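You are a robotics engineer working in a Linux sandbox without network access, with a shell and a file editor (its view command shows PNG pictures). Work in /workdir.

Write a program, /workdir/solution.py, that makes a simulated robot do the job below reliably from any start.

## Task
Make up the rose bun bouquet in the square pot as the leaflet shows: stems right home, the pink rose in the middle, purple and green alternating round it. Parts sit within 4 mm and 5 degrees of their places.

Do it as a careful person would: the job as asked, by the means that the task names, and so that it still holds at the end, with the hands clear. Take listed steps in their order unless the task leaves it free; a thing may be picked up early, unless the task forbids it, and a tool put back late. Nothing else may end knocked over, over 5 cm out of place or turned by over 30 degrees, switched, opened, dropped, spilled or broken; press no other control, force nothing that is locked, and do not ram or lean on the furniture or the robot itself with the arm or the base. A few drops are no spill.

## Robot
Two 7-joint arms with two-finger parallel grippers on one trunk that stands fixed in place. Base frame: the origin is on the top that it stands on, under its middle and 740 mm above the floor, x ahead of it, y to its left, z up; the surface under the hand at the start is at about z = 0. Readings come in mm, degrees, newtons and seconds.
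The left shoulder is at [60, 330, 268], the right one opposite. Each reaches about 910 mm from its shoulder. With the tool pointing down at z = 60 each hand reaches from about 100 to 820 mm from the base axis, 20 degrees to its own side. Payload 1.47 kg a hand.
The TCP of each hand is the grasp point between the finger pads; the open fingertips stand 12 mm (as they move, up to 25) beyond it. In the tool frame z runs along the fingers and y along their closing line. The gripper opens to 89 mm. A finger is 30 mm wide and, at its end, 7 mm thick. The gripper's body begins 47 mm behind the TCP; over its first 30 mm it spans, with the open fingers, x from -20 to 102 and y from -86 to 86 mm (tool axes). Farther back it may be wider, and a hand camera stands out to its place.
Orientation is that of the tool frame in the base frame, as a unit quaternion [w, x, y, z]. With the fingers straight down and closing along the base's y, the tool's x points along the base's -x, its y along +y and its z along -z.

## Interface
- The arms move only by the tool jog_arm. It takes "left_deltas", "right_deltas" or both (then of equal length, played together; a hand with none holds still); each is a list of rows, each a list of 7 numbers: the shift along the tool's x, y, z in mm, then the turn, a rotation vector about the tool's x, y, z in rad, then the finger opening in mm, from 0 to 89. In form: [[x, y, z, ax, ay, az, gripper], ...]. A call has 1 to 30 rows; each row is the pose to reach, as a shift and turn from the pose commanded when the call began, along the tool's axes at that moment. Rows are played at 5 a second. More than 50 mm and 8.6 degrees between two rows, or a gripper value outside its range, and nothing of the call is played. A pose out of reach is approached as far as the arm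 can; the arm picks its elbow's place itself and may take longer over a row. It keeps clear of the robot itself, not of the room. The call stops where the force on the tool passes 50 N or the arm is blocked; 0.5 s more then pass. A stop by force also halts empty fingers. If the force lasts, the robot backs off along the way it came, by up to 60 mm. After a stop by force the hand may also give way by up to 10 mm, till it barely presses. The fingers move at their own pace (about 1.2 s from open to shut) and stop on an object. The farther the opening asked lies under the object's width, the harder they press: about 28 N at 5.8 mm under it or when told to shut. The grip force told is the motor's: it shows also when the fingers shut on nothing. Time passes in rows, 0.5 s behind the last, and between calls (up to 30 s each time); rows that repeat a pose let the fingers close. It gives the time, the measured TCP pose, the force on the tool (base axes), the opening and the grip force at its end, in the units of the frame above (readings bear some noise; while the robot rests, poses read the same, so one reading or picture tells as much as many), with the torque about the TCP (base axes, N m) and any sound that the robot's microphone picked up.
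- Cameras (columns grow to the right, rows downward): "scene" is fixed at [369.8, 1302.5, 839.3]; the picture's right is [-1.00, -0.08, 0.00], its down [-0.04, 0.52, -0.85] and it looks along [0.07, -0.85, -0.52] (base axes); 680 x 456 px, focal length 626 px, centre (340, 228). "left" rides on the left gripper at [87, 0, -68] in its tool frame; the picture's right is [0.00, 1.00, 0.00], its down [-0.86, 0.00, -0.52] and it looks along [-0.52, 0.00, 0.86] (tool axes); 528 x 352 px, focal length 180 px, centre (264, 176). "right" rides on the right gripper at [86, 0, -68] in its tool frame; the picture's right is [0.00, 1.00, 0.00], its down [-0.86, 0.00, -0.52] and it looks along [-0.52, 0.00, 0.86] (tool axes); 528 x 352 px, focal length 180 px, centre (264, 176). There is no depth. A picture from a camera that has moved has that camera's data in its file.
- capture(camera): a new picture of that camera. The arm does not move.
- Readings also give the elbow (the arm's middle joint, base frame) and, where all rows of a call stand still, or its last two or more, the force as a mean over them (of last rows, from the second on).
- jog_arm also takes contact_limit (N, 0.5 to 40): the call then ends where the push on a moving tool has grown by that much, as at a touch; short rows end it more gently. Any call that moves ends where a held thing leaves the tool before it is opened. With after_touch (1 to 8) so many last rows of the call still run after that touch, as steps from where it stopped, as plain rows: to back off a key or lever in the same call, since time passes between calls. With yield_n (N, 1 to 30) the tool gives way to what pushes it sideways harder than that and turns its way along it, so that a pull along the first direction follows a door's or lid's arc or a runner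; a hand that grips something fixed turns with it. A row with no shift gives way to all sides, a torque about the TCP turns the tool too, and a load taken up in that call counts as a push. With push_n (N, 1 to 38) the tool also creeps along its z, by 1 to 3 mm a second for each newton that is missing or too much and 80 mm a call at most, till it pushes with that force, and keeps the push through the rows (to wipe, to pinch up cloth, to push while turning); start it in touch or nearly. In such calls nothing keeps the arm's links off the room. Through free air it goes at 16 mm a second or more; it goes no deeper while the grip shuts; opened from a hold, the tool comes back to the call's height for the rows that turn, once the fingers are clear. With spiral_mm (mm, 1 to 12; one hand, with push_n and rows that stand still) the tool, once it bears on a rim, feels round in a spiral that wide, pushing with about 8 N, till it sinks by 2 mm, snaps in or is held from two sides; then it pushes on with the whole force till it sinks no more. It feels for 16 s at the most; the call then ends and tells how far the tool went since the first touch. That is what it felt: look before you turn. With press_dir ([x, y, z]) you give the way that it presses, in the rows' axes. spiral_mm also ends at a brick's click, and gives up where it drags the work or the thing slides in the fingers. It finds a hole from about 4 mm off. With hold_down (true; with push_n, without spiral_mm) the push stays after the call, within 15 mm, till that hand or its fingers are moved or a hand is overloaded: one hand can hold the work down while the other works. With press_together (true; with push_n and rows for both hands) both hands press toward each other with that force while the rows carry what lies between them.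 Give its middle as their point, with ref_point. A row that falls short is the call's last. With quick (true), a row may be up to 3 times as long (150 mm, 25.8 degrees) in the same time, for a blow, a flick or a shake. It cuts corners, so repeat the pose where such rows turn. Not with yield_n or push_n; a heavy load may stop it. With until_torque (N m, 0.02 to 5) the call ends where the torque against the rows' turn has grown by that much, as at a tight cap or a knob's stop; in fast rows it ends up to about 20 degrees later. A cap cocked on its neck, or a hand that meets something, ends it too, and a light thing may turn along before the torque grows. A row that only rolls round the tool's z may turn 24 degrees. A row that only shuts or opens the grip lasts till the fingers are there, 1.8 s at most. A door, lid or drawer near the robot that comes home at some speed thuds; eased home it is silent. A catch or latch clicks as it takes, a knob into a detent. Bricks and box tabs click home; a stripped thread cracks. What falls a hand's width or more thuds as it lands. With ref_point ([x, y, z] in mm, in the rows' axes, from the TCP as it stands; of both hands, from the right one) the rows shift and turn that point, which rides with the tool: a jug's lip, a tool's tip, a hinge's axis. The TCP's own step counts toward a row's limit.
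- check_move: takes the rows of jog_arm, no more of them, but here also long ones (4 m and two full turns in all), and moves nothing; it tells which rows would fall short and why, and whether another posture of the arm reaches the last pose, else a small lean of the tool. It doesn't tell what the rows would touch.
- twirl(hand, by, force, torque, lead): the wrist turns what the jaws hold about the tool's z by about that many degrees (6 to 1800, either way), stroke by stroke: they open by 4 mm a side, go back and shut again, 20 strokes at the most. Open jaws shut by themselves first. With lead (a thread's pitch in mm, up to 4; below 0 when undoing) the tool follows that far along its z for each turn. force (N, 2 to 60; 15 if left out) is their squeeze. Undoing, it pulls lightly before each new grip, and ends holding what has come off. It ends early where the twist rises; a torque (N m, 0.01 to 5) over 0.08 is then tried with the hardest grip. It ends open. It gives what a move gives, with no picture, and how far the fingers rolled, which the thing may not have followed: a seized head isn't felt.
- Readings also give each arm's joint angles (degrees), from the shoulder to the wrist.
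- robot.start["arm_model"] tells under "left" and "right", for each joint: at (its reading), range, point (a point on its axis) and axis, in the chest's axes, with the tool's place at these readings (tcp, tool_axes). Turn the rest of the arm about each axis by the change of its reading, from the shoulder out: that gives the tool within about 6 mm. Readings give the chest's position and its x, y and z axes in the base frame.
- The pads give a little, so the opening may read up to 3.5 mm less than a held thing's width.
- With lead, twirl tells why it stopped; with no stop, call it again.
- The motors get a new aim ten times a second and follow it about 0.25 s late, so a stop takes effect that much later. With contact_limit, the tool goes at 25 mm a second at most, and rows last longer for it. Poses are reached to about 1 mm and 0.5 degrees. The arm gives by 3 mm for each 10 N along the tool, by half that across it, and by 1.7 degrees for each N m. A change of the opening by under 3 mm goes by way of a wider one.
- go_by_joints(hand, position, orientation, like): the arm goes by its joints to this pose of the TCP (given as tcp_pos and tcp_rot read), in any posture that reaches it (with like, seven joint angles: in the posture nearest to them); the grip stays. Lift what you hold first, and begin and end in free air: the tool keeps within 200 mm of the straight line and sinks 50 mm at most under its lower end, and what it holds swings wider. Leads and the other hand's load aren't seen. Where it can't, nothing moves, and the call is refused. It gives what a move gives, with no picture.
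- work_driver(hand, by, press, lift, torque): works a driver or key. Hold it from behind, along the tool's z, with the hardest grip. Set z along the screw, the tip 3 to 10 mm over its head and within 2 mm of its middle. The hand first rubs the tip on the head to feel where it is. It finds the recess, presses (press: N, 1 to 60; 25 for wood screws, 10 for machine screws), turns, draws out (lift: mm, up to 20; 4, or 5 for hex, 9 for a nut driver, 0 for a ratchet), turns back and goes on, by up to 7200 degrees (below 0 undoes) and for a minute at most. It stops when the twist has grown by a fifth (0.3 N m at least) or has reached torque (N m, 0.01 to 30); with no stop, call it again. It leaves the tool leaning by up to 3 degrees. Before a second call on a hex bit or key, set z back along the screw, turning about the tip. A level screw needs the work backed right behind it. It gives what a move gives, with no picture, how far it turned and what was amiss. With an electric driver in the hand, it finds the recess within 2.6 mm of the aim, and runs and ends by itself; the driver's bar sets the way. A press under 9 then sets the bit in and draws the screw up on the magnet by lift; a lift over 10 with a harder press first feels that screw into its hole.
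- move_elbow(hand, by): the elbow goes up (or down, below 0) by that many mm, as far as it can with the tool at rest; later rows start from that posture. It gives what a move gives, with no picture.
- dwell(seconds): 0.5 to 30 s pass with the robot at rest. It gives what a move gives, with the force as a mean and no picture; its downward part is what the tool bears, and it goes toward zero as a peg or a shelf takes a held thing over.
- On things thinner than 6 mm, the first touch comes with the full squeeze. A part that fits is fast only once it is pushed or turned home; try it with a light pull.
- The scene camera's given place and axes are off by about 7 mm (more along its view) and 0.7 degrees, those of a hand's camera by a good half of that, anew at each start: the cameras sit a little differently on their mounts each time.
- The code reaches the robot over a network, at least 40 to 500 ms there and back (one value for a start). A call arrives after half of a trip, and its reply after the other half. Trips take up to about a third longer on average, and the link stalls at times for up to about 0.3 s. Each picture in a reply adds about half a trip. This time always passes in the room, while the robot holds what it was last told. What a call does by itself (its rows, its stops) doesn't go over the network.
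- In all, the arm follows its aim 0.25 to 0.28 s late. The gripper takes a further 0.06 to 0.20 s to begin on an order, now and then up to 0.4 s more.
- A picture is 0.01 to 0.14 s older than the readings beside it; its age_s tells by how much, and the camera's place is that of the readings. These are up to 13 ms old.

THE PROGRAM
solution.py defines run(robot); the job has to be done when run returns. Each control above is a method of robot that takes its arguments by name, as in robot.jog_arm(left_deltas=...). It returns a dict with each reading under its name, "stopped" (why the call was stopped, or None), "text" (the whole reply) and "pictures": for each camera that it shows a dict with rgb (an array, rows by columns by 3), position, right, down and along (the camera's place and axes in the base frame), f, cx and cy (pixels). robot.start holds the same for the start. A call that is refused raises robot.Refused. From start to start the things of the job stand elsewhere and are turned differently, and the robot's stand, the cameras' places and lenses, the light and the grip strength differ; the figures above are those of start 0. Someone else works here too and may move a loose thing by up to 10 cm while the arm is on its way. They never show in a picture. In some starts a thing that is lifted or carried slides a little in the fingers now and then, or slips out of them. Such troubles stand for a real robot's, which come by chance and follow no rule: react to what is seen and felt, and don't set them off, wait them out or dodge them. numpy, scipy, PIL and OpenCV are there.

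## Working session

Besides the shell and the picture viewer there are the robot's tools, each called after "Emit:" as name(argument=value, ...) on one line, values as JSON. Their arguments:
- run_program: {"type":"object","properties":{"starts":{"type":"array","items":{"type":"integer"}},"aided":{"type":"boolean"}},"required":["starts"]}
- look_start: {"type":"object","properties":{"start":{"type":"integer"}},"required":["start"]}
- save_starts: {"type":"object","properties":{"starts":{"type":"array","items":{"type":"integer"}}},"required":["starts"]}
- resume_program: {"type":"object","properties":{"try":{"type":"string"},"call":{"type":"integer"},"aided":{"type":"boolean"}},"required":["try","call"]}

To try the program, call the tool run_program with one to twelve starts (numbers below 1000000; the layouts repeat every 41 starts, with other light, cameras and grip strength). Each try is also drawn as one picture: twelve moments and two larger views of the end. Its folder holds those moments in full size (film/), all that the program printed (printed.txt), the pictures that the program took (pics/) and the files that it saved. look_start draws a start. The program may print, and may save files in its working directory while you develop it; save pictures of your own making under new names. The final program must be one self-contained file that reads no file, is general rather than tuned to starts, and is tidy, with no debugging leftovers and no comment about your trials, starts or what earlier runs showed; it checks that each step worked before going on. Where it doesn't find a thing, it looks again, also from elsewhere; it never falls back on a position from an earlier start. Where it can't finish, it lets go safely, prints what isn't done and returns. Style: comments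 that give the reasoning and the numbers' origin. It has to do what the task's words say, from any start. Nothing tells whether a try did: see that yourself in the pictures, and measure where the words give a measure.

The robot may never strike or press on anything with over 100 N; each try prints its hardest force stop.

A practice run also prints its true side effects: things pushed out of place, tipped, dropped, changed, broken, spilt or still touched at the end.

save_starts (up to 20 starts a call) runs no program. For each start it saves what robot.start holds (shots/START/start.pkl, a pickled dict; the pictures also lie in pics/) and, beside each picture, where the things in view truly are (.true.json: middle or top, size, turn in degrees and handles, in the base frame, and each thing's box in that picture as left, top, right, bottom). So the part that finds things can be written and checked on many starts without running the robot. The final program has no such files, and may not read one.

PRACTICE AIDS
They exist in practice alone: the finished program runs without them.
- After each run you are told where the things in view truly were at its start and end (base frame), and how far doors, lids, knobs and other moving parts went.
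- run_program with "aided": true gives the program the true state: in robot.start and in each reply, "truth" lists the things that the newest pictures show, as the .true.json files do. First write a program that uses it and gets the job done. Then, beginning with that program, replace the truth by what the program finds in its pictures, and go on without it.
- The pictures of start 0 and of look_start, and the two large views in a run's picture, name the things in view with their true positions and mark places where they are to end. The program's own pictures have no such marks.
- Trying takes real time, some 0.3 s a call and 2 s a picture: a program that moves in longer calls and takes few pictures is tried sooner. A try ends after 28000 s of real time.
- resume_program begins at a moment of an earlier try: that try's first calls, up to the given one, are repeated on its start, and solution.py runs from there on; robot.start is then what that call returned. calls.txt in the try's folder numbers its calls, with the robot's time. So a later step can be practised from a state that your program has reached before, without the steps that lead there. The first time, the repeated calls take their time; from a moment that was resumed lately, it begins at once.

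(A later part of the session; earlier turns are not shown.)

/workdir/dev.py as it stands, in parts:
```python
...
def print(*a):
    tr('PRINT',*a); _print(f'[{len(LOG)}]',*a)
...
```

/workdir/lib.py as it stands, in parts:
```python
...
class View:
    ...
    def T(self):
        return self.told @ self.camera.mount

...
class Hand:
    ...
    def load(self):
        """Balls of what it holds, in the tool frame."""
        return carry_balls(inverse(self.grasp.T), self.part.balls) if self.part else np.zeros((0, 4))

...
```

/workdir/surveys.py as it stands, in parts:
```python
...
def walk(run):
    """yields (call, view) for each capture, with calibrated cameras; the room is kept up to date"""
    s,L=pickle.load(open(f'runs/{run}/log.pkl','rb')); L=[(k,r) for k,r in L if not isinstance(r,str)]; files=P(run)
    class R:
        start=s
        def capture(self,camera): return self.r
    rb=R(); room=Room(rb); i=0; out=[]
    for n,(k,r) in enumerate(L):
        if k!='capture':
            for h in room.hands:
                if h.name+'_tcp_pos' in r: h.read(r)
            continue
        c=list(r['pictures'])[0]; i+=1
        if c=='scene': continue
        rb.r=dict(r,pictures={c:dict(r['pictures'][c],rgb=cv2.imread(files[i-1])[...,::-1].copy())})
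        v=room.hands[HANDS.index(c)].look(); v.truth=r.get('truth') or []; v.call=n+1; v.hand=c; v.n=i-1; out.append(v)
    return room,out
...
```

Emit:
run_program(starts=[26,1,2,3], aided=true)

```text
start 26: the program ran to its end; ended at 670 s after 427 calls; force stops 0; side effects: none; picture: runs/016_start26/film.png
truly, at the start (base frame, mm): square gift pot middle [264.0, 85.0, 44.0], turned -51.0 degrees; stem holder middle [278.0, 321.0, 82.0], turned 163.0 degrees; pink steamed rose middle [399.0, -222.0, 29.0], turned -93.0 degrees; cupped stem middle [503.0, 478.0, 15.0], turned 19.0 degrees; purple steamed rose middle [137.0, -27.0, 21.0], turned 33.0 degrees; cupped stem middle [572.0, 166.0, 15.0], turned -160.0 degrees; green steamed rose middle [347.0, -294.0, 29.0], turned -23.0 degrees; cupped stem middle [454.0, 261.0, 66.0], turned -91.0 degrees; purple steamed rose middle [450.0, -150.0, 29.0], turned 47.0 degrees; cupped stem middle [452.0, 179.0, 66.0], turned -91.0 degrees; green steamed rose middle [441.0, -299.0, 29.0], turned 117.0 degrees; bun board middle [399.0, -222.0, 4.0], turned -93.0 degrees; leaflet middle [652.0, -165.0, 133.0], turned -84.0 degrees
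truly, at the end (base frame, mm): square gift pot middle [264.0, 85.0, 44.0], turned -51.0 degrees; stem holder middle [265.0, 85.0, 128.0], turned 129.0 degrees; pink steamed rose middle [265.0, 85.0, 217.0], turned -85.0 degrees; cupped stem middle [307.0, 81.0, 114.0], turned -62.0 degrees; purple steamed rose middle [333.0, 79.0, 173.0], turned -8.0 degrees; cupped stem middle [269.0, 127.0, 114.0], turned -49.0 degrees; green steamed rose middle [272.0, 154.0, 173.0], turned 92.0 degrees; cupped stem middle [261.0, 43.0, 114.0], turned -178.0 degrees; purple steamed rose middle [197.0, 92.0, 173.0], turned 116.0 degrees; cupped stem middle [223.0, 89.0, 114.0], turned 56.0 degrees; green steamed rose middle [259.0, 17.0, 173.0], turned 145.0 degrees
[347] Setback: the right hand fell short (stopped in row 8 (right hand): the held thing left the tool; the commanded pose is now the measured one).
[348] Setback: the right hand has lost its load.
[427] The bouquet is made up.
cpu 92

start 1: the program ran to its end; ended at 840 s after 397 calls; force stops 0; side effects: none; picture: runs/016_start1/film.png
truly, at the start (base frame, mm): square gift pot middle [414.0, 241.0, 44.0], turned -35.0 degrees; stem holder middle [555.0, 373.0, 82.0], turned 29.0 degrees; pink steamed rose middle [319.0, -57.0, 29.0], turned -126.0 degrees; cupped stem middle [833.0, 271.0, 15.0], turned 45.0 degrees; purple steamed rose middle [179.0, 178.0, 21.0], turned -85.0 degrees; cupped stem middle [702.0, 39.0, 15.0], turned 94.0 degrees; green steamed rose middle [238.0, -90.0, 29.0], turned -56.0 degrees; cupped stem middle [618.0, 197.0, 66.0], turned -135.0 degrees; purple steamed rose middle [433.0, -9.0, 29.0], turned -42.0 degrees; cupped stem middle [559.0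, 139.0, 66.0], turned -135.0 degrees; green steamed rose middle [314.0, -145.0, 29.0], turned 84.0 degrees; leaflet middle [482.0, -260.0, 133.0], turned -137.0 degrees; bun board middle [319.0, -57.0, 4.0], turned -126.0 degrees; stem rack middle [649.0, 228.0, 20.0], turned -135.0 degrees
truly, at the end (base frame, mm): square gift pot middle [414.0, 241.0, 44.0], turned -35.0 degrees; stem holder middle [414.0, 239.0, 128.0], turned -35.0 degrees; pink steamed rose middle [415.0, 239.0, 217.0], turned -90.0 degrees; cupped stem middle [407.0, 281.0, 114.0], turned -24.0 degrees; purple steamed rose middle [426.0, 172.0, 173.0], turned -137.0 degrees; cupped stem middle [456.0, 247.0, 114.0], turned -109.0 degrees; green steamed rose middle [482.0, 251.0, 173.0], turned -32.0 degrees; cupped stem middle [373.0, 232.0, 114.0], turned -153.0 degrees; purple steamed rose middle [403.0, 307.0, 173.0], turned 44.0 degrees; cupped stem middle [422.0, 198.0, 114.0], turned 156.0 degrees; green steamed rose middle [347.0, 228.0, 173.0], turned 109.0 degrees; leaflet middle [482.0, -260.0, 133.0], turned -137.0 degrees; stem rack middle [648.0, 228.0, 20.0], turned -135.0 degrees
[333] Setback: the left hand cannot get a look at the purple rose.
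[397] The bouquet is made up.
cpu 96

start 2: the program ran to its end; ended at 988 s after 527 calls; force stops 0; side effects: none; picture: runs/016_start2/film.png
truly, at the start (base frame, mm): square gift pot middle [364.0, -281.0, 44.0], turned 107.0 degrees; stem holder middle [152.0, -127.0, 82.0], turned 156.0 degrees; pink steamed rose middle [576.0, -399.0, 29.0], turned -56.0 degrees; cupped stem middle [92.0, 144.0, 58.0], turned 179.0 degrees; purple steamed rose middle [449.0, -382.0, 26.0], turned 87.0 degrees; cupped stem middle [372.0, 113.0, 15.0], turned -77.0 degrees; green steamed rose middle [542.0, -516.0, 26.0], turned -100.0 degrees; cupped stem middle [494.0, 28.0, 15.0], turned 63.0 degrees; purple steamed rose middle [573.0, -310.0, 29.0], turned 84.0 degrees; cupped stem middle [461.0, -165.0, 15.0], turned 154.0 degrees; green steamed rose middle [657.0, -434.0, 29.0], turned 154.0 degrees; bun board middle [576.0, -399.0, 4.0], turned -56.0 degrees; stem rack middle [253.0, 25.0, 20.0], turned -39.0 degrees
truly, at the end (base frame, mm): square gift pot middle [364.0, -281.0, 44.0], turned 107.0 degrees; stem holder middle [364.0, -282.0, 128.0], turned 107.0 degrees; pink steamed rose middle [364.0, -282.0, 217.0], turned -71.0 degrees; cupped stem middle [344.0, -319.0, 114.0], turned 121.0 degrees; purple steamed rose middle [332.0, -342.0, 173.0], turned 79.0 degrees; cupped stem middle [384.0, -245.0, 114.0], turned 22.0 degrees; green steamed rose middle [424.0, -314.0, 173.0], turned -60.0 degrees; cupped stem middle [401.0, -302.0, 114.0], turned -151.0 degrees; purple steamed rose middle [397.0, -222.0, 173.0], turned 138.0 degrees; cupped stem middle [327.0, -262.0, 114.0], turned 8.0 degrees; green steamed rose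 middle [303.0, -250.0, 173.0], turned -77.0 degrees; bun board middle [576.0, -399.0, 4.0], turned -56.0 degrees; pot of basil middle [225.0, 409.0, 125.0], turned -45.0 degrees; leaflet middle [816.0, -270.0, 133.0], turned -57.0 degrees
[185] Setback: there is no way to get a stem into its place.
[442] Setback: the pink rose has slipped.
[443] Setback: the right hand has lost its load.
[527] The bouquet is made up.
cpu 131

start 3: the program ran to its end; ended at 610 s after 379 calls; force stops 0; side effects: none; picture: runs/016_start3/film.png
truly, at the start (base frame, mm): square gift pot middle [213.0, 239.0, 44.0], turned -127.0 degrees; stem holder middle [213.0, 477.0, 82.0], turned 10.0 degrees; pink steamed rose middle [397.0, 110.0, 29.0], turned -85.0 degrees; cupped stem middle [600.0, 607.0, 15.0], turned 110.0 degrees; purple steamed rose middle [330.0, 186.0, 29.0], turned -18.0 degrees; cupped stem middle [610.0, 390.0, 15.0], turned 54.0 degrees; green steamed rose middle [90.0, 0.0, 21.0], turned 108.0 degrees; cupped stem middle [435.0, 400.0, 66.0], turned -91.0 degrees; purple steamed rose middle [445.0, 199.0, 29.0], turned -78.0 degrees; cupped stem middle [432.0, 318.0, 66.0], turned -91.0 degrees; green steamed rose middle [450.0, 40.0, 29.0], turned 125.0 degrees; leaflet middle [641.0, -5.0, 133.0], turned -98.0 degrees; bun board middle [397.0, 110.0, 4.0], turned -85.0 degrees; stem rack middle [437.0, 444.0, 20.0], turned -91.0 degrees
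truly, at the end (base frame, mm): square gift pot middle [213.0, 238.0, 44.0], turned -127.0 degrees; stem holder middle [213.0, 237.0, 128.0], turned -127.0 degrees; pink steamed rose middle [212.0, 237.0, 217.0], turned -72.0 degrees; cupped stem middle [255.0, 243.0, 114.0], turned -171.0 degrees; purple steamed rose middle [223.0, 170.0, 173.0], turned -52.0 degrees; cupped stem middle [219.0, 195.0, 114.0], turned -168.0 degrees; green steamed rose middle [281.0, 246.0, 173.0], turned 46.0 degrees; cupped stem middle [207.0, 279.0, 114.0], turned -157.0 degrees; purple steamed rose middle [204.0, 305.0, 173.0], turned -36.0 degrees; cupped stem middle [171.0, 232.0, 114.0], turned -176.0 degrees; green steamed rose middle [145.0, 229.0, 173.0], turned 48.0 degrees; bun board middle [397.0, 110.0, 4.0], turned -85.0 degrees
[379] The bouquet is made up.
cpu 76
```

View /workdir/runs/016_start1/film.png

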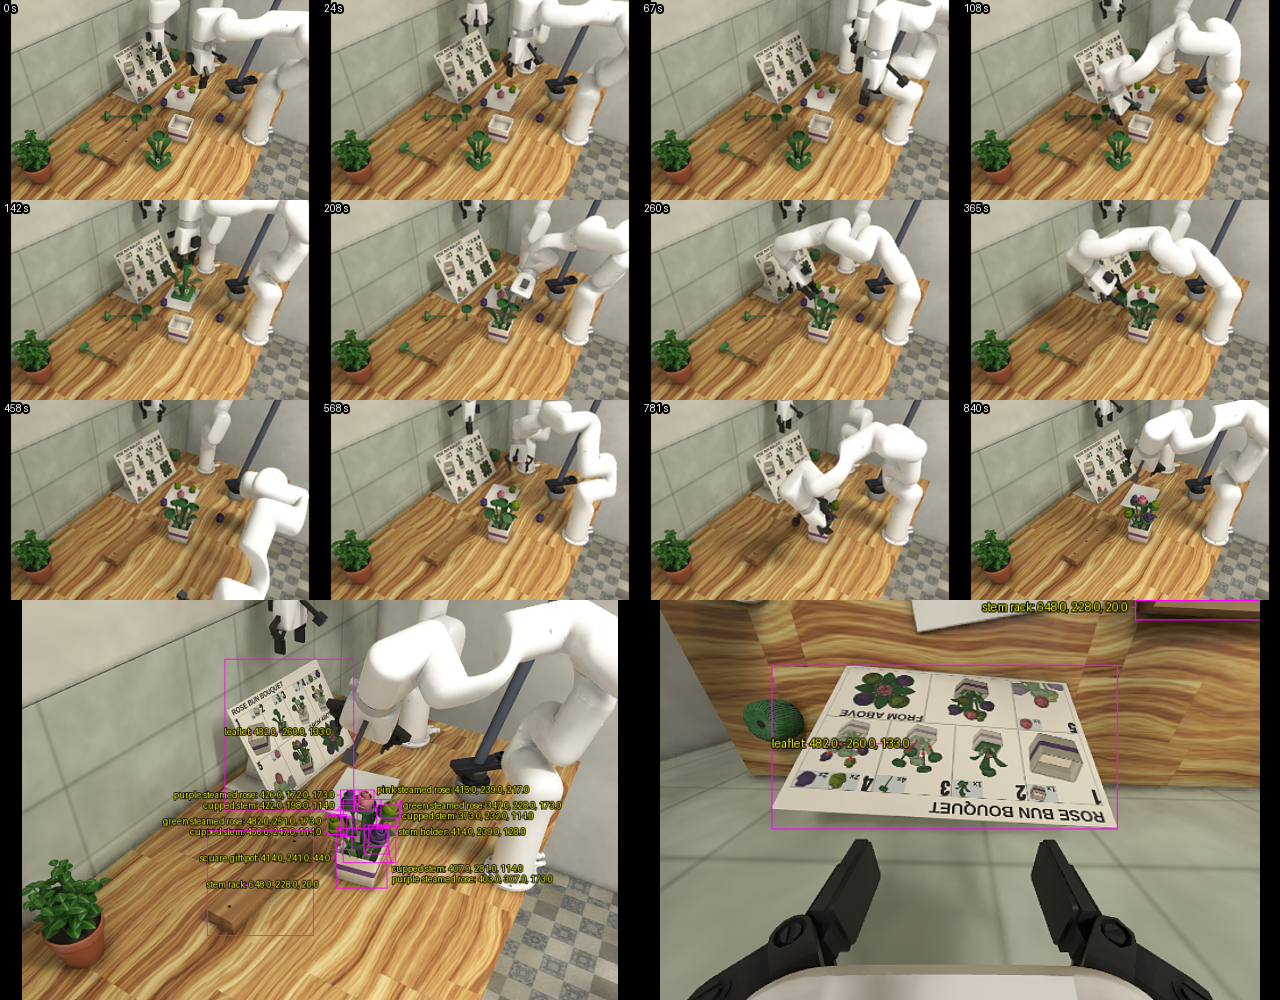

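```bash
cd /workdir; ls runs/016_start1 runs/016_start1/film; grep -v '  pic' runs/016_start2/trace.txt | cut -c1-240 | grep -v '    fit' | head -150
```

```text
runs/016_start1:
calls.txt
film
film.png
log.pkl
pics
printed.txt
solution.py
trace.txt

runs/016_start1/film:
00_0s.png
01_24s.png
02_67s.png
03_108s.png
04_142s.png
05_208s.png
06_260s.png
07_365s.png
08_458s.png
09_568s.png
10_781s.png
11_840s.png
[41] survey -> 18 views, walls 2, missing [] hol[ 153. -127.   95.] pot[ 364. -281.   51.] ste[531.   8.  25.] ste[ 92. 145.  14.] ste[333. 105.  23.] ste[ 478. -127.   25.] gre[ 545. -516.   24.] gre[ 657. -434.   27.] pur[ 572. -309.   28
[41] inspect 
[41] plan_transfer -> holder [ 152.6 -127.    94.8] cost 5.1 right -0/53 open 71 direct 1.3s
[56] plan_transfer -> holder [ 152.3 -127.2   95. ] cost 7.1 right -0/53 open 71 direct 0.9s
[56] pick 
[60]    jog_arm right [151.7, -127.4, 167.0] F [0.0, -0.3, 0.2] w 71.0 0.0 
[64] fit 
[66] insert 
[68]    jog_arm right [364.5, -280.1, 265.6] F [-0.5, 0.0, -0.9] w 53.5 22.9 
[71]    jog_arm right [363.9, -279.9, 213.2] F [-1.5, -0.5, 0.0] w 53.5 22.9 ['stopped in row 18 (right hand): touch']
[73] inspect 
[78] plan_transfer -> stem [ 478.2 -127.3   24.9] cost 5.1 right 35/53 open 71 direct 2.4s
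[84] plan_transfer -> stem [ 477.4 -127.8   24.4] cost 7.0 right 35/53 open 71 direct 0.7s
[84] pick 
[89]    jog_arm right [484.3, -112.7, 34.8] F [-0.3, 0.0, 0.9] w 70.8 0.1 
[93] fit 
[95] insert 
[97]    jog_arm right [290.5, -237.9, 209.1] F [0.4, 0.5, -0.1] w 52.0 22.8 
[100]    jog_arm right [295.0, -239.3, 195.2] F [-0.5, 1.1, -0.7] w 52.0 22.9 ['stopped in row 5 (right hand): touch']
[103]    jog_arm right [306.1, -247.5, 167.9] F [-0.2, -0.4, 0.4] w 52.0 22.9 ['stopped in row 15 (right hand): touch']
[104]    jog_arm right [306.5, -247.1, 167.7] F [-4.8, 0.8, 12.0] w 52.0 23.5 
[106] inspect 
[110] plan_transfer -> stem [530.6   8.4  24.7] cost 6.1 right 58/53 open 71 direct 1.5s
[118] plan_transfer -> stem [529.9   8.3  24.7] cost 8.2 right 58/53 open 71 direct 0.5s
[118] pick 
[122]    jog_arm right [540.5, 3.2, 36.7] F [-0.1, -0.5, 0.4] w 71.0 0.0 
[126] fit 
[135] insert 
[138]    jog_arm right [436.4, -328.3, 204.0] F [0.7, -0.7, -0.8] w 52.9 22.7 
[141]    jog_arm right [421.8, -320.0, 165.2] F [0.5, 0.6, 1.4] w 52.9 22.8 ['stopped in row 15 (right hand): touch']
[142]    jog_arm right [421.9, -320.6, 164.5] F [2.0, -1.0, 11.4] w 52.9 23.5 
[144] inspect 
[149] plan_transfer -> stem [332.7 105.4  23.3] cost 5.8 left 45/53 open 71 direct 1.5s
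[152] REFUSED go_by_joints it found no way there; nothing moved {'hand': 'left', 'position': [24.3, 329.0, 358.4], 'orientation': [0.3, -0.5, 0.7, 0.4], 'like': [58.0, -51.3, 25.5, 141.9, 0.6, 145.1, -43.4]}
[153] REFUSED go_by_joints it found no way there; nothing moved {'hand': 'left', 'position': [24.3, 329.0, 358.4], 'orientation': [0.3, -0.5, 0.7, 0.4], 'like': [58.0, -51.3, 25.5, 141.9, 0.6, 145.1, -43.4]}
[153] REFUSED go_by_joints it found no way there; nothing moved {'hand': 'left', 'position': [12.3, 271.3, 343.4], 'orientation': [0.2, -0.4, 0.8, 0.3], 'like': [65.7, -49.1, 27.2, 135.9, 6.0, 133.6, -44.5]}
[154] REFUSED go_by_joints it found no way there; nothing moved {'hand': 'left', 'position': [12.3, 271.3, 343.4], 'orientation': [0.2, -0.4, 0.8, 0.3], 'like': [65.7, -49.1, 27.2, 135.9, 6.0, 133.6, -44.5]}
[158] plan_transfer -> stem [332.  105.   23.5] cost 7.6 left 45/53 open 71 direct 1.0s
[158] pick 
[162]    jog_arm left [318.1, 101.7, 34.2] F [0.1, 0.4, -0.2] w 70.8 0.1 
[166] fit 
[168] insert 
[170]    jog_arm left [400.6, -206.8, 207.2] F [0.0, -0.9, 0.3] w 53.2 22.9 
[173]    jog_arm left [393.2, -221.3, 167.2] F [0.8, -1.0, 0.6] w 53.2 22.6 ['stopped in row 16 (left hand): touch']
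[174]    jog_arm left [395.3, -223.9, 166.3] F [1.4, 3.3, 10.5] w 52.7 23.5 
[176] inspect 
[181] plan_transfer -> NONE 18.8s
[181] PRINT Setback: there is no way to get a stem into its place.
[213] survey -> 14 views, walls 2, missing [] hol*[ 364. -281.  141.] pot*[ 364. -281.   50.] ste*[ 391. -231.  154.] ste*[ 314. -254.  154.] ste*[ 415. -309.  154.] ste[ 92. 145.  15.] gre[ 544. -515.   24.] gre[ 657. -435.   26.] pur[ 572
[213] inspect 
[218] plan_transfer -> stem [ 92.4 144.9  14.7] cost 15.6 right 98/7 open 25 relay [404.2 250.6   2.8] 2.6s
[227] plan_transfer -> stem [ 91.9 144.4  14.6] cost 17.0 right 98/7 open 25 relay [ 416.3 -110.2    2.8] 3.0s
[227] pick 
[232]    jog_arm right [110.1, 146.8, 61.8] F [-0.2, -0.1, 0.4] w 24.6 0.1 
[236] lay_down 
[240]    jog_arm right [452.8, -142.2, 32.3] F [-0.8, 0.3, 0.6] w 6.7 22.8 ['stopped in row 25 (right hand): touch']
[242] inspect 
[242] plan_transfer -> stem [ 489.5 -175.    24.1] cost 5.0 right 35/53 open 71 direct 0.8s
[248] plan_transfer -> stem [ 488.3 -176.4   24. ] cost 6.9 right 35/53 open 71 direct 0.7s
[248] pick 
[252]    jog_arm right [499.4, -186.3, 33.9] F [0.8, 0.5, -0.2] w 70.8 0.1 
[256] fit 
[259] insert 
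[261]    jog_arm right [327.7, -358.4, 207.4] F [0.2, -0.5, -1.1] w 54.1 22.8 
[264]    jog_arm right [334.7, -346.7, 171.6] F [0.6, 0.9, 0.1] w 54.1 23.0 ['stopped in row 14 (right hand): touch']
[265]    jog_arm right [337.0, -345.4, 166.4] F [-1.5, -1.5, 10.7] w 54.1 22.8 
[267] inspect 
[272] plan_transfer -> green rose [ 657.1 -434.7   26. ] cost 5.3 right -0/47 open 64.8 direct 2.8s
[277] plan_transfer -> green rose [ 656.4 -435.1   27. ] cost 7.4 right -0/47 open 64.8 direct 1.0s
[277] pick 
[281]    jog_arm right [656.6, -435.0, 45.2] F [-0.3, 0.5, -0.9] w 64.7 0.0 
[286] fit 
[289] insert 
[291]    jog_arm right [291.8, -243.6, 212.3] F [0.1, -0.4, -0.2] w 47.9 13.5 
[294]    jog_arm right [300.6, -247.2, 189.9] F [0.0, 0.7, 1.4] w 47.9 13.6 ['stopped in row 10 (right hand): touch']
[296] inspect 
[300] plan_transfer -> green rose [ 544.3 -515.4   23.9] cost 9.5 right -0/47 open 64.8 relay [459. -98.   0.] 2.5s
[306] plan_transfer -> green rose [ 544.2 -515.8   27.1] cost 11.3 right -0/47 open 64.8 relay [ 659. -423.    8.] 2.8s
[306] pick 
[310]    jog_arm right [543.0, -515.3, 44.6] F [0.7, 0.1, -0.4] w 64.9 0.1 
[315] lay_down 
[318]    jog_arm right [658.0, -423.1, 52.1] F [0.6, -1.1, 1.0] w 48.0 13.5 ['stopped in row 23 (right hand): touch']
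[320] inspect 
[320] plan_transfer -> green rose [ 659. -423.   27.] cost 4.6 right -0/47 open 64.8 direct 0.7s
[325] plan_transfer -> green rose [ 659.4 -418.6   27. ] cost 6.6 right -0/47 open 64.8 direct 0.7s
[325] pick 
[329]    jog_arm right [658.7, -418.6, 44.4] F [0.4, -0.4, 0.7] w 64.5 0.0 
[334] fit 
[336] insert 
[338]    jog_arm right [436.0, -319.9, 213.5] F [-0.2, 0.2, -0.4] w 47.5 13.6 
[341]    jog_arm right [427.7, -316.0, 188.8] F [1.3, -1.0, 0.3] w 47.5 13.2 ['stopped in row 9 (right hand): touch']
[343] inspect 
[348] plan_transfer -> purple rose [ 571.6 -309.3   28.1] cost 4.7 right -0/47 open 64.8 direct 1.7s
[353] plan_transfer -> purple rose [ 571.5 -309.5   27. ] cost 6.7 right -0/47 open 64.8 direct 1.1s
[353] pick 
[357]    jog_arm right [572.0, -309.5, 44.9] F [0.5, 0.7, 0.9] w 64.1 0.1 
[362] fit 
[364] insert 
[366]    jog_arm right [402.2, -209.2, 213.1] F [0.4, 0.0, -0.4] w 48.0 13.0 
[369]    jog_arm right [398.8, -216.7, 188.5] F [0.8, 0.9, 0.2] w 48.0 12.9 ['stopped in row 9 (right hand): touch']
[371] inspect 
[375] plan_transfer -> purple rose [ 449.4 -379.2   23. ] cost 10.5 right 14/47 open 64.8 relay [ 559. -323.    8.] 2.5s
[382] plan_transfer -> purple rose [ 449.2 -380.3   25.1] cost 12.4 right 14/47 open 64.8 relay [ 484. -723.    0.] 2.4s
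[382] pick 
[386]    jog_arm right [454.3, -382.6, 44.3] F [0.0, 0.0, 0.0] w 64.7 0.1 
[391] lay_down 
[394]    jog_arm right [488.7, -730.5, 44.1] F [-0.2, -0.2, -0.5] w 46.9 11.3 ['stopped in row 23 (right hand): touch']
[396] inspect 
[396] plan_transfer -> purple rose [ 484. -723.   19.] cost 4.7 right -0/47 open 64.8 direct 0.7s
[401] plan_transfer -> purple rose [ 486.3 -724.1   19. ] cost 6.6 right -0/47 open 64.8 direct 0.7s
[401] pick 
[405]    jog_arm right [486.9, -722.9, 37.2] F [0.4, 0.9, 0.0] w 65.0 0.0 
[410] fit 
[412] insert 
[414]    jog_arm right [323.8, -353.8, 213.0] F [0.0, 0.6, -0.7] w 48.0 13.7 
[417]    jog_arm right [329.8, -344.9, 190.0] F [0.3, -0.5, 0.9] w 48.0 13.6 ['stopped in row 9 (right hand): touch']
[419] inspect 
[423] plan_transfer -> pink rose [ 577.  -398.4   27. ] cost 4.6 right -0/47 open 64.8 direct 1.0s
[429] plan_transfer -> pink rose [ 577.4 -398.1   27. ] cost 6.6 right -0/47 open 64.8 direct 1.0s
[429] pick 
[433]    jog_arm right [577.0, -397.8, 45.0] F [-0.1, 0.1, 0.6] w 65.0 0.1 
[438] PRINT Setback: the pink rose has slipped.
[439]    jog_arm right [577.3, -397.6, 135.1] F [0.2, 0.0, -0.2] w 41.9 0.1 ['stopped in row 1 (right hand): the held thing left the tool; the commanded pose is now the measured one']
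[439] PRINT Setback: the right hand has lost its load.
[476] survey -> 14 views, walls 2, missing [] hol*[ 364. -281.  141.] pot*[ 364. -281.   50.] ste*[ 391. -230.  154.] ste*[ 313. -254.  154.] ste*[ 337. -332.  154.] ste*[ 415. -308.  154.] pur*[ 395. -223.  173.] gre*[ 306. -250.  173.] pu
[476] inspect 
[493] plan_transfer -> pink rose [ 688.7 -301.6   19.5] cost 4.8 right -0/47 open 64.8 direct 0.8s
[498] plan_transfer -> pink rose [ 688.  -301.9   19. ] cost 6.8 right -0/47 open 64.8 direct 0.8s
[498] pick 
[502]    jog_arm right [687.7, -301.4, 36.5] F [-0.4, -0.1, -0.2] w 65.1 0.0 
[507] fit 
[509] insert 
[511]    jog_arm right [364.0, -282.1, 257.2] F [0.3, -0.2, -0.8] w 47.1 11.4 
[514]    jog_arm right [364.5, -282.0, 232.7] F [-0.1, 0.4, 0.2] w 47.1 11.1 ['stopped in row 9 (right hand): touch']
[516] inspect 
[520] leave 
[523] PRINT The bouquet is made up.
```

```bash
cd /workdir; cat > final.py <<'E'
# final.py run... : end state of aided runs, from the last truth entries
import sys,pickle,numpy as np
np.set_printoptions(suppress=True,precision=1,linewidth=200)
for run in sys.argv[1:]:
    s,L=pickle.load(open(f'runs/{run}/log.pkl','rb')); T={}
    for k,r in L:
        if isinstance(r,str): continue
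        tr=r.get('truth') or []
        for t in tr:
            if any(w in t['name'] for w in ('gift','holder','cupped','rose')):
                for key in [key for key in T if key[0]==t['name'] and np.linalg.norm(np.subtract(T[key]['centre'],t['centre']))<25]: del T[key]
                T[t['name'],tuple(t['centre'])]=t
    P=[t for t in T.values() if 'gift' in t['name']][-1]; H=[t for t in T.values() if 'holder' in t['name']][-1]
    a=np.radians(H['yaw']); R=np.array([[np.cos(a),np.sin(a),0],[-np.sin(a),np.cos(a),0],[0,0,1]])
    o=[f"holder {R@np.subtract(H['centre'],P['centre'])} yaw {(H['yaw']-P['yaw']+45)%90-45:.1f} tilt {H['tilt']}"]
    for t in T.values():
        d=R@np.subtract(t['centre'],H['centre'])
        if t['centre'][2]>100 and np.hypot(*d[:2])<90 and 'holder' not in t['name'] and (t['centre'][2]<125 if 'cupped' in t['name'] else t['centre'][2]<225):
            r=np.hypot(*d[:2]); an=np.degrees(np.arctan2(d[1],d[0]))
            o.append(f"{t['name'][:3]} r{r:.1f} side{r*np.radians(an%90-45) if r>20 else 0:.1f} z{t['centre'][2]:.1f} t{t['tilt']}")
    print(run,' | '.join(o))
E
python3 final.py 016_start26 016_start1 016_start2 016_start3; python3 - <<'E'
import pickle
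s,L=pickle.load(open('/workdir/runs/016_start1/log.pkl','rb'))
for t in s['truth']: print(t)
E
```

```text
016_start26 holder [-0.6 -0.8 84. ] yaw 0.0 tilt 0 | pin r0.0 side0.0 z217.0 t0 | cup r42.2 side0.4 z114.0 t22 | pur r68.3 side1.1 z173.0 t22 | cup r42.2 side0.4 z114.0 t22 | gre r69.4 side0.3 z173.0 t22 | cup r42.2 side0.4 z114.0 t22 | pur r68.4 side0.1 z173.0 t22 | cup r42.2 side0.4 z114.0 t22 | gre r68.3 side1.1 z173.0 t22
016_start1 holder [ 1.1 -1.6 84. ] yaw 0.0 tilt 0 | pin r1.0 side0.0 z217.0 t0 | cup r42.6 side-0.4 z114.0 t22 | pur r68.1 side0.2 z173.0 t22 | cup r42.8 side0.6 z114.0 t22 | gre r69.1 side0.0 z173.0 t22 | cup r41.6 side-0.2 z114.0 t22 | pur r68.9 side-1.0 z173.0 t22 | cup r41.8 side0.8 z114.0 t22 | gre r67.9 side-0.8 z173.0 t22
016_start2 holder [-1.   0.3 84. ] yaw 0.0 tilt 0 | pin r0.0 side0.0 z217.0 t0 | cup r42.1 side-0.3 z114.0 t22 | pur r68.0 side-0.1 z173.0 t22 | cup r42.1 side-0.3 z114.0 t22 | gre r68.0 side-0.1 z173.0 t22 | cup r42.1 side-0.3 z114.0 t22 | pur r68.5 side-1.0 z173.0 t22 | cup r42.1 side-0.3 z114.0 t22 | gre r68.9 side0.4 z173.0 t22
016_start3 holder [ 0.8  0.6 84. ] yaw 0.0 tilt 0 | pin r1.0 side0.0 z217.0 t0 | cup r42.4 side0.1 z114.0 t22 | pur r67.7 side0.6 z173.0 t22 | cup r42.4 side0.1 z114.0 t22 | gre r68.6 side-0.6 z173.0 t22 | cup r42.4 side0.1 z114.0 t22 | pur r68.6 side-0.6 z173.0 t22 | cup r42.3 side-0.9 z114.0 t22 | gre r68.5 side-1.5 z173.0 t22
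{'name': 'square gift pot', 'centre': [414.0, 241.0, 44.0], 'size': [100.0, 100.0, 87.0], 'yaw': -35.0, 'tilt': 0, 'foot_top_z': [0.0, 87.0]}
{'name': 'stem holder', 'centre': [555.0, 373.0, 82.0], 'size': [156.0, 156.0, 163.0], 'yaw': 29.0, 'tilt': 0, 'foot_top_z': [0.0, 163.0]}
{'name': 'pink steamed rose', 'centre': [319.0, -57.0, 29.0], 'size': [49.0, 49.0, 41.0], 'yaw': -126.0, 'tilt': 0, 'foot_top_z': [8.0, 49.0]}
{'name': 'cupped stem', 'centre': [833.0, 271.0, 15.0], 'size': [55.0, 52.0, 115.0], 'yaw': 45.0, 'tilt': 78, 'foot_top_z': [-25.0, 55.0]}
{'name': 'purple steamed rose', 'centre': [179.0, 178.0, 21.0], 'size': [49.0, 49.0, 41.0], 'yaw': -85.0, 'tilt': 0, 'foot_top_z': [0.0, 41.0]}
{'name': 'cupped stem', 'centre': [702.0, 39.0, 15.0], 'size': [55.0, 52.0, 115.0], 'yaw': 94.0, 'tilt': 78, 'foot_top_z': [-25.0, 55.0]}
{'name': 'green steamed rose', 'centre': [238.0, -90.0, 29.0], 'size': [49.0, 49.0, 41.0], 'yaw': -56.0, 'tilt': 0, 'foot_top_z': [8.0, 49.0]}
{'name': 'cupped stem', 'centre': [618.0, 197.0, 66.0], 'size': [55.0, 52.0, 115.0], 'yaw': -135.0, 'tilt': 1, 'foot_top_z': [7.0, 124.0]}
{'name': 'purple steamed rose', 'centre': [433.0, -9.0, 29.0], 'size': [49.0, 49.0, 41.0], 'yaw': -42.0, 'tilt': 0, 'foot_top_z': [8.0, 49.0]}
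{'name': 'cupped stem', 'centre': [559.0, 139.0, 66.0], 'size': [55.0, 52.0, 115.0], 'yaw': -135.0, 'tilt': 2, 'foot_top_z': [7.0, 124.0]}
{'name': 'green steamed rose', 'centre': [314.0, -145.0, 29.0], 'size': [49.0, 49.0, 41.0], 'yaw': 84.0, 'tilt': 0, 'foot_top_z': [8.0, 49.0]}
{'name': 'leaflet', 'centre': [482.0, -260.0, 133.0], 'size': [420.0, 193.0, 265.0], 'yaw': -137.0, 'tilt': 0, 'foot_top_z': [0.0, 265.0]}
{'name': 'bun board', 'centre': [319.0, -57.0, 4.0], 'size': [230.0, 170.0, 8.0], 'yaw': -126.0, 'tilt': 0, 'foot_top_z': [0.0, 8.0]}
{'name': 'stem rack', 'centre': [649.0, 228.0, 20.0], 'size': [320.0, 70.0, 40.0], 'yaw': -135.0, 'tilt': 0, 'foot_top_z': [0.0, 40.0]}
```

```bash
cd /workdir; grep -v '  pic' runs/016_start1/trace.txt | cut -c1-240 | awk -F'[][]' '$2>=318 && $2<=350' | head -40; grep -c REFUSED runs/016_*/trace.txt
```

```text
[319]     fit purple rose 1 H 0.89/105 moved [-1.2  2.1 -1.2] 0.8 err [-1.2  2.1 -1.3] tilt 23.2/23
[319]     fit holder 1 S 0.77/87 moved [ 0.1  0.3 -0. ] 0.5 err [ 0.7  0.4 -0.3] tilt 0.0/0
[319] insert 
[321]    jog_arm right [430.4, 157.7, 214.7] F [-0.2, 0.2, -0.7] w 47.9 15.5 
[322]     fit purple rose 1 H 0.90/105 moved [-0.   0.1  0.3] 0.5 err [-0.9  2.7 -1. ] tilt 22.7/22
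[322]     fit holder 1 S 0.92/91 moved [ 0.1  0.6 -0. ] 0.6 err [ 0.7  0.7 -0.3] tilt 0.0/0
[324]    jog_arm right [430.5, 166.9, 189.6] F [0.0, 0.5, 0.3] w 47.9 14.9 ['stopped in row 10 (right hand): touch']
[326] inspect 
[330]     fit holder 2 S 0.85/324 moved [-0.   0.2 -0. ] 0.5 err [ 0.5  0.3 -0.3] tilt 0.2/0
[330]     fit purple rose 2 A 0.95/120 moved [ 1.5 -2.7 -2.9] 0.2 err [ 1.  -0.5 -1.3] tilt 22.5/22
[330]     fit holder 2 A 0.87/314 moved [ 0.1  0.1 -0.5] 0.9 err [ 0.4  0.5 -0.8] tilt 0.9/0
[330]     fit stem 2 A 0.96/51 moved [ 0.4  0.6 -0.9] 1.0 err [-0.  -0.5 -0.7] tilt 22.4/22
[330]     fit green rose 2 A 0.00/0 moved [0. 0. 0.] 0.0 err [-2.3 -0.8  1.6] tilt 22.5/22
[330]     fit green rose 2 A 0.85/110 moved [-3.7  1.3 -2.3] 0.2 err [-1.3  0.7 -0.7] tilt 22.3/22
[330] plan_transfer -> purple rose [433.7  -8.   27.1] cost 4.8 left -0/47 open 64.8 direct 0.8s
[332] PRINT Setback: the left hand cannot get a look at the purple rose.
[332] inspect 
[332] plan_transfer -> purple rose [433.7  -8.   27.1] cost 6.8 left -0/47 open 64.8 direct 0.8s
[340]     fit purple rose 2 A 0.94/166 moved [-0.6 -0.1  1.1] 1.4 err [0.1 0.9 1. ] tilt 1.9/0
[340]     fit purple rose 2 A 0.94/166 moved [-0.6 -0.1  1.1] 1.4 err [0.1 0.9 1. ] tilt 1.9/0
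[340]     fit pink rose 2 S 0.00/0 moved [0. 0. 0.] 0.0 err [ 1.7 -0.7 -0.2] tilt 0.0/0
[340] plan_transfer -> purple rose [433.1  -8.   27. ] cost 8.7 left -0/47 open 64.8 direct 0.7s
[340] pick 
[343]     fit purple rose 1 S 0.99/68 moved [ 0.5  0.9 -0. ] 0.0 err [ 0.7  1.8 -0.2] tilt 0.0/0
[344]    jog_arm left [433.1, -8.6, 44.1] F [0.8, -0.8, 0.2] w 64.5 0.0 
[345]     fit purple rose 1 S 0.89/107 moved [ 1.2 -0.  -0.1] 0.0 err [ 1.3  0.9 -0.3] tilt 0.0/0
[347]     fit purple rose 1 H 0.90/103 moved [ 3.4  1.9 -3.8] 0.2 err [ 3.6  2.3 -3.8] tilt 0.2/0
[349]     fit purple rose 1 H 0.91/103 moved [ 0.4  0.  -0.1] 0.4 err [ 4.1  2.7 -3.6] tilt 0.6/0
[349] fit 
runs/016_start1/trace.txt:1
runs/016_start2/trace.txt:4
runs/016_start26/trace.txt:0
runs/016_start3/trace.txt:0
```

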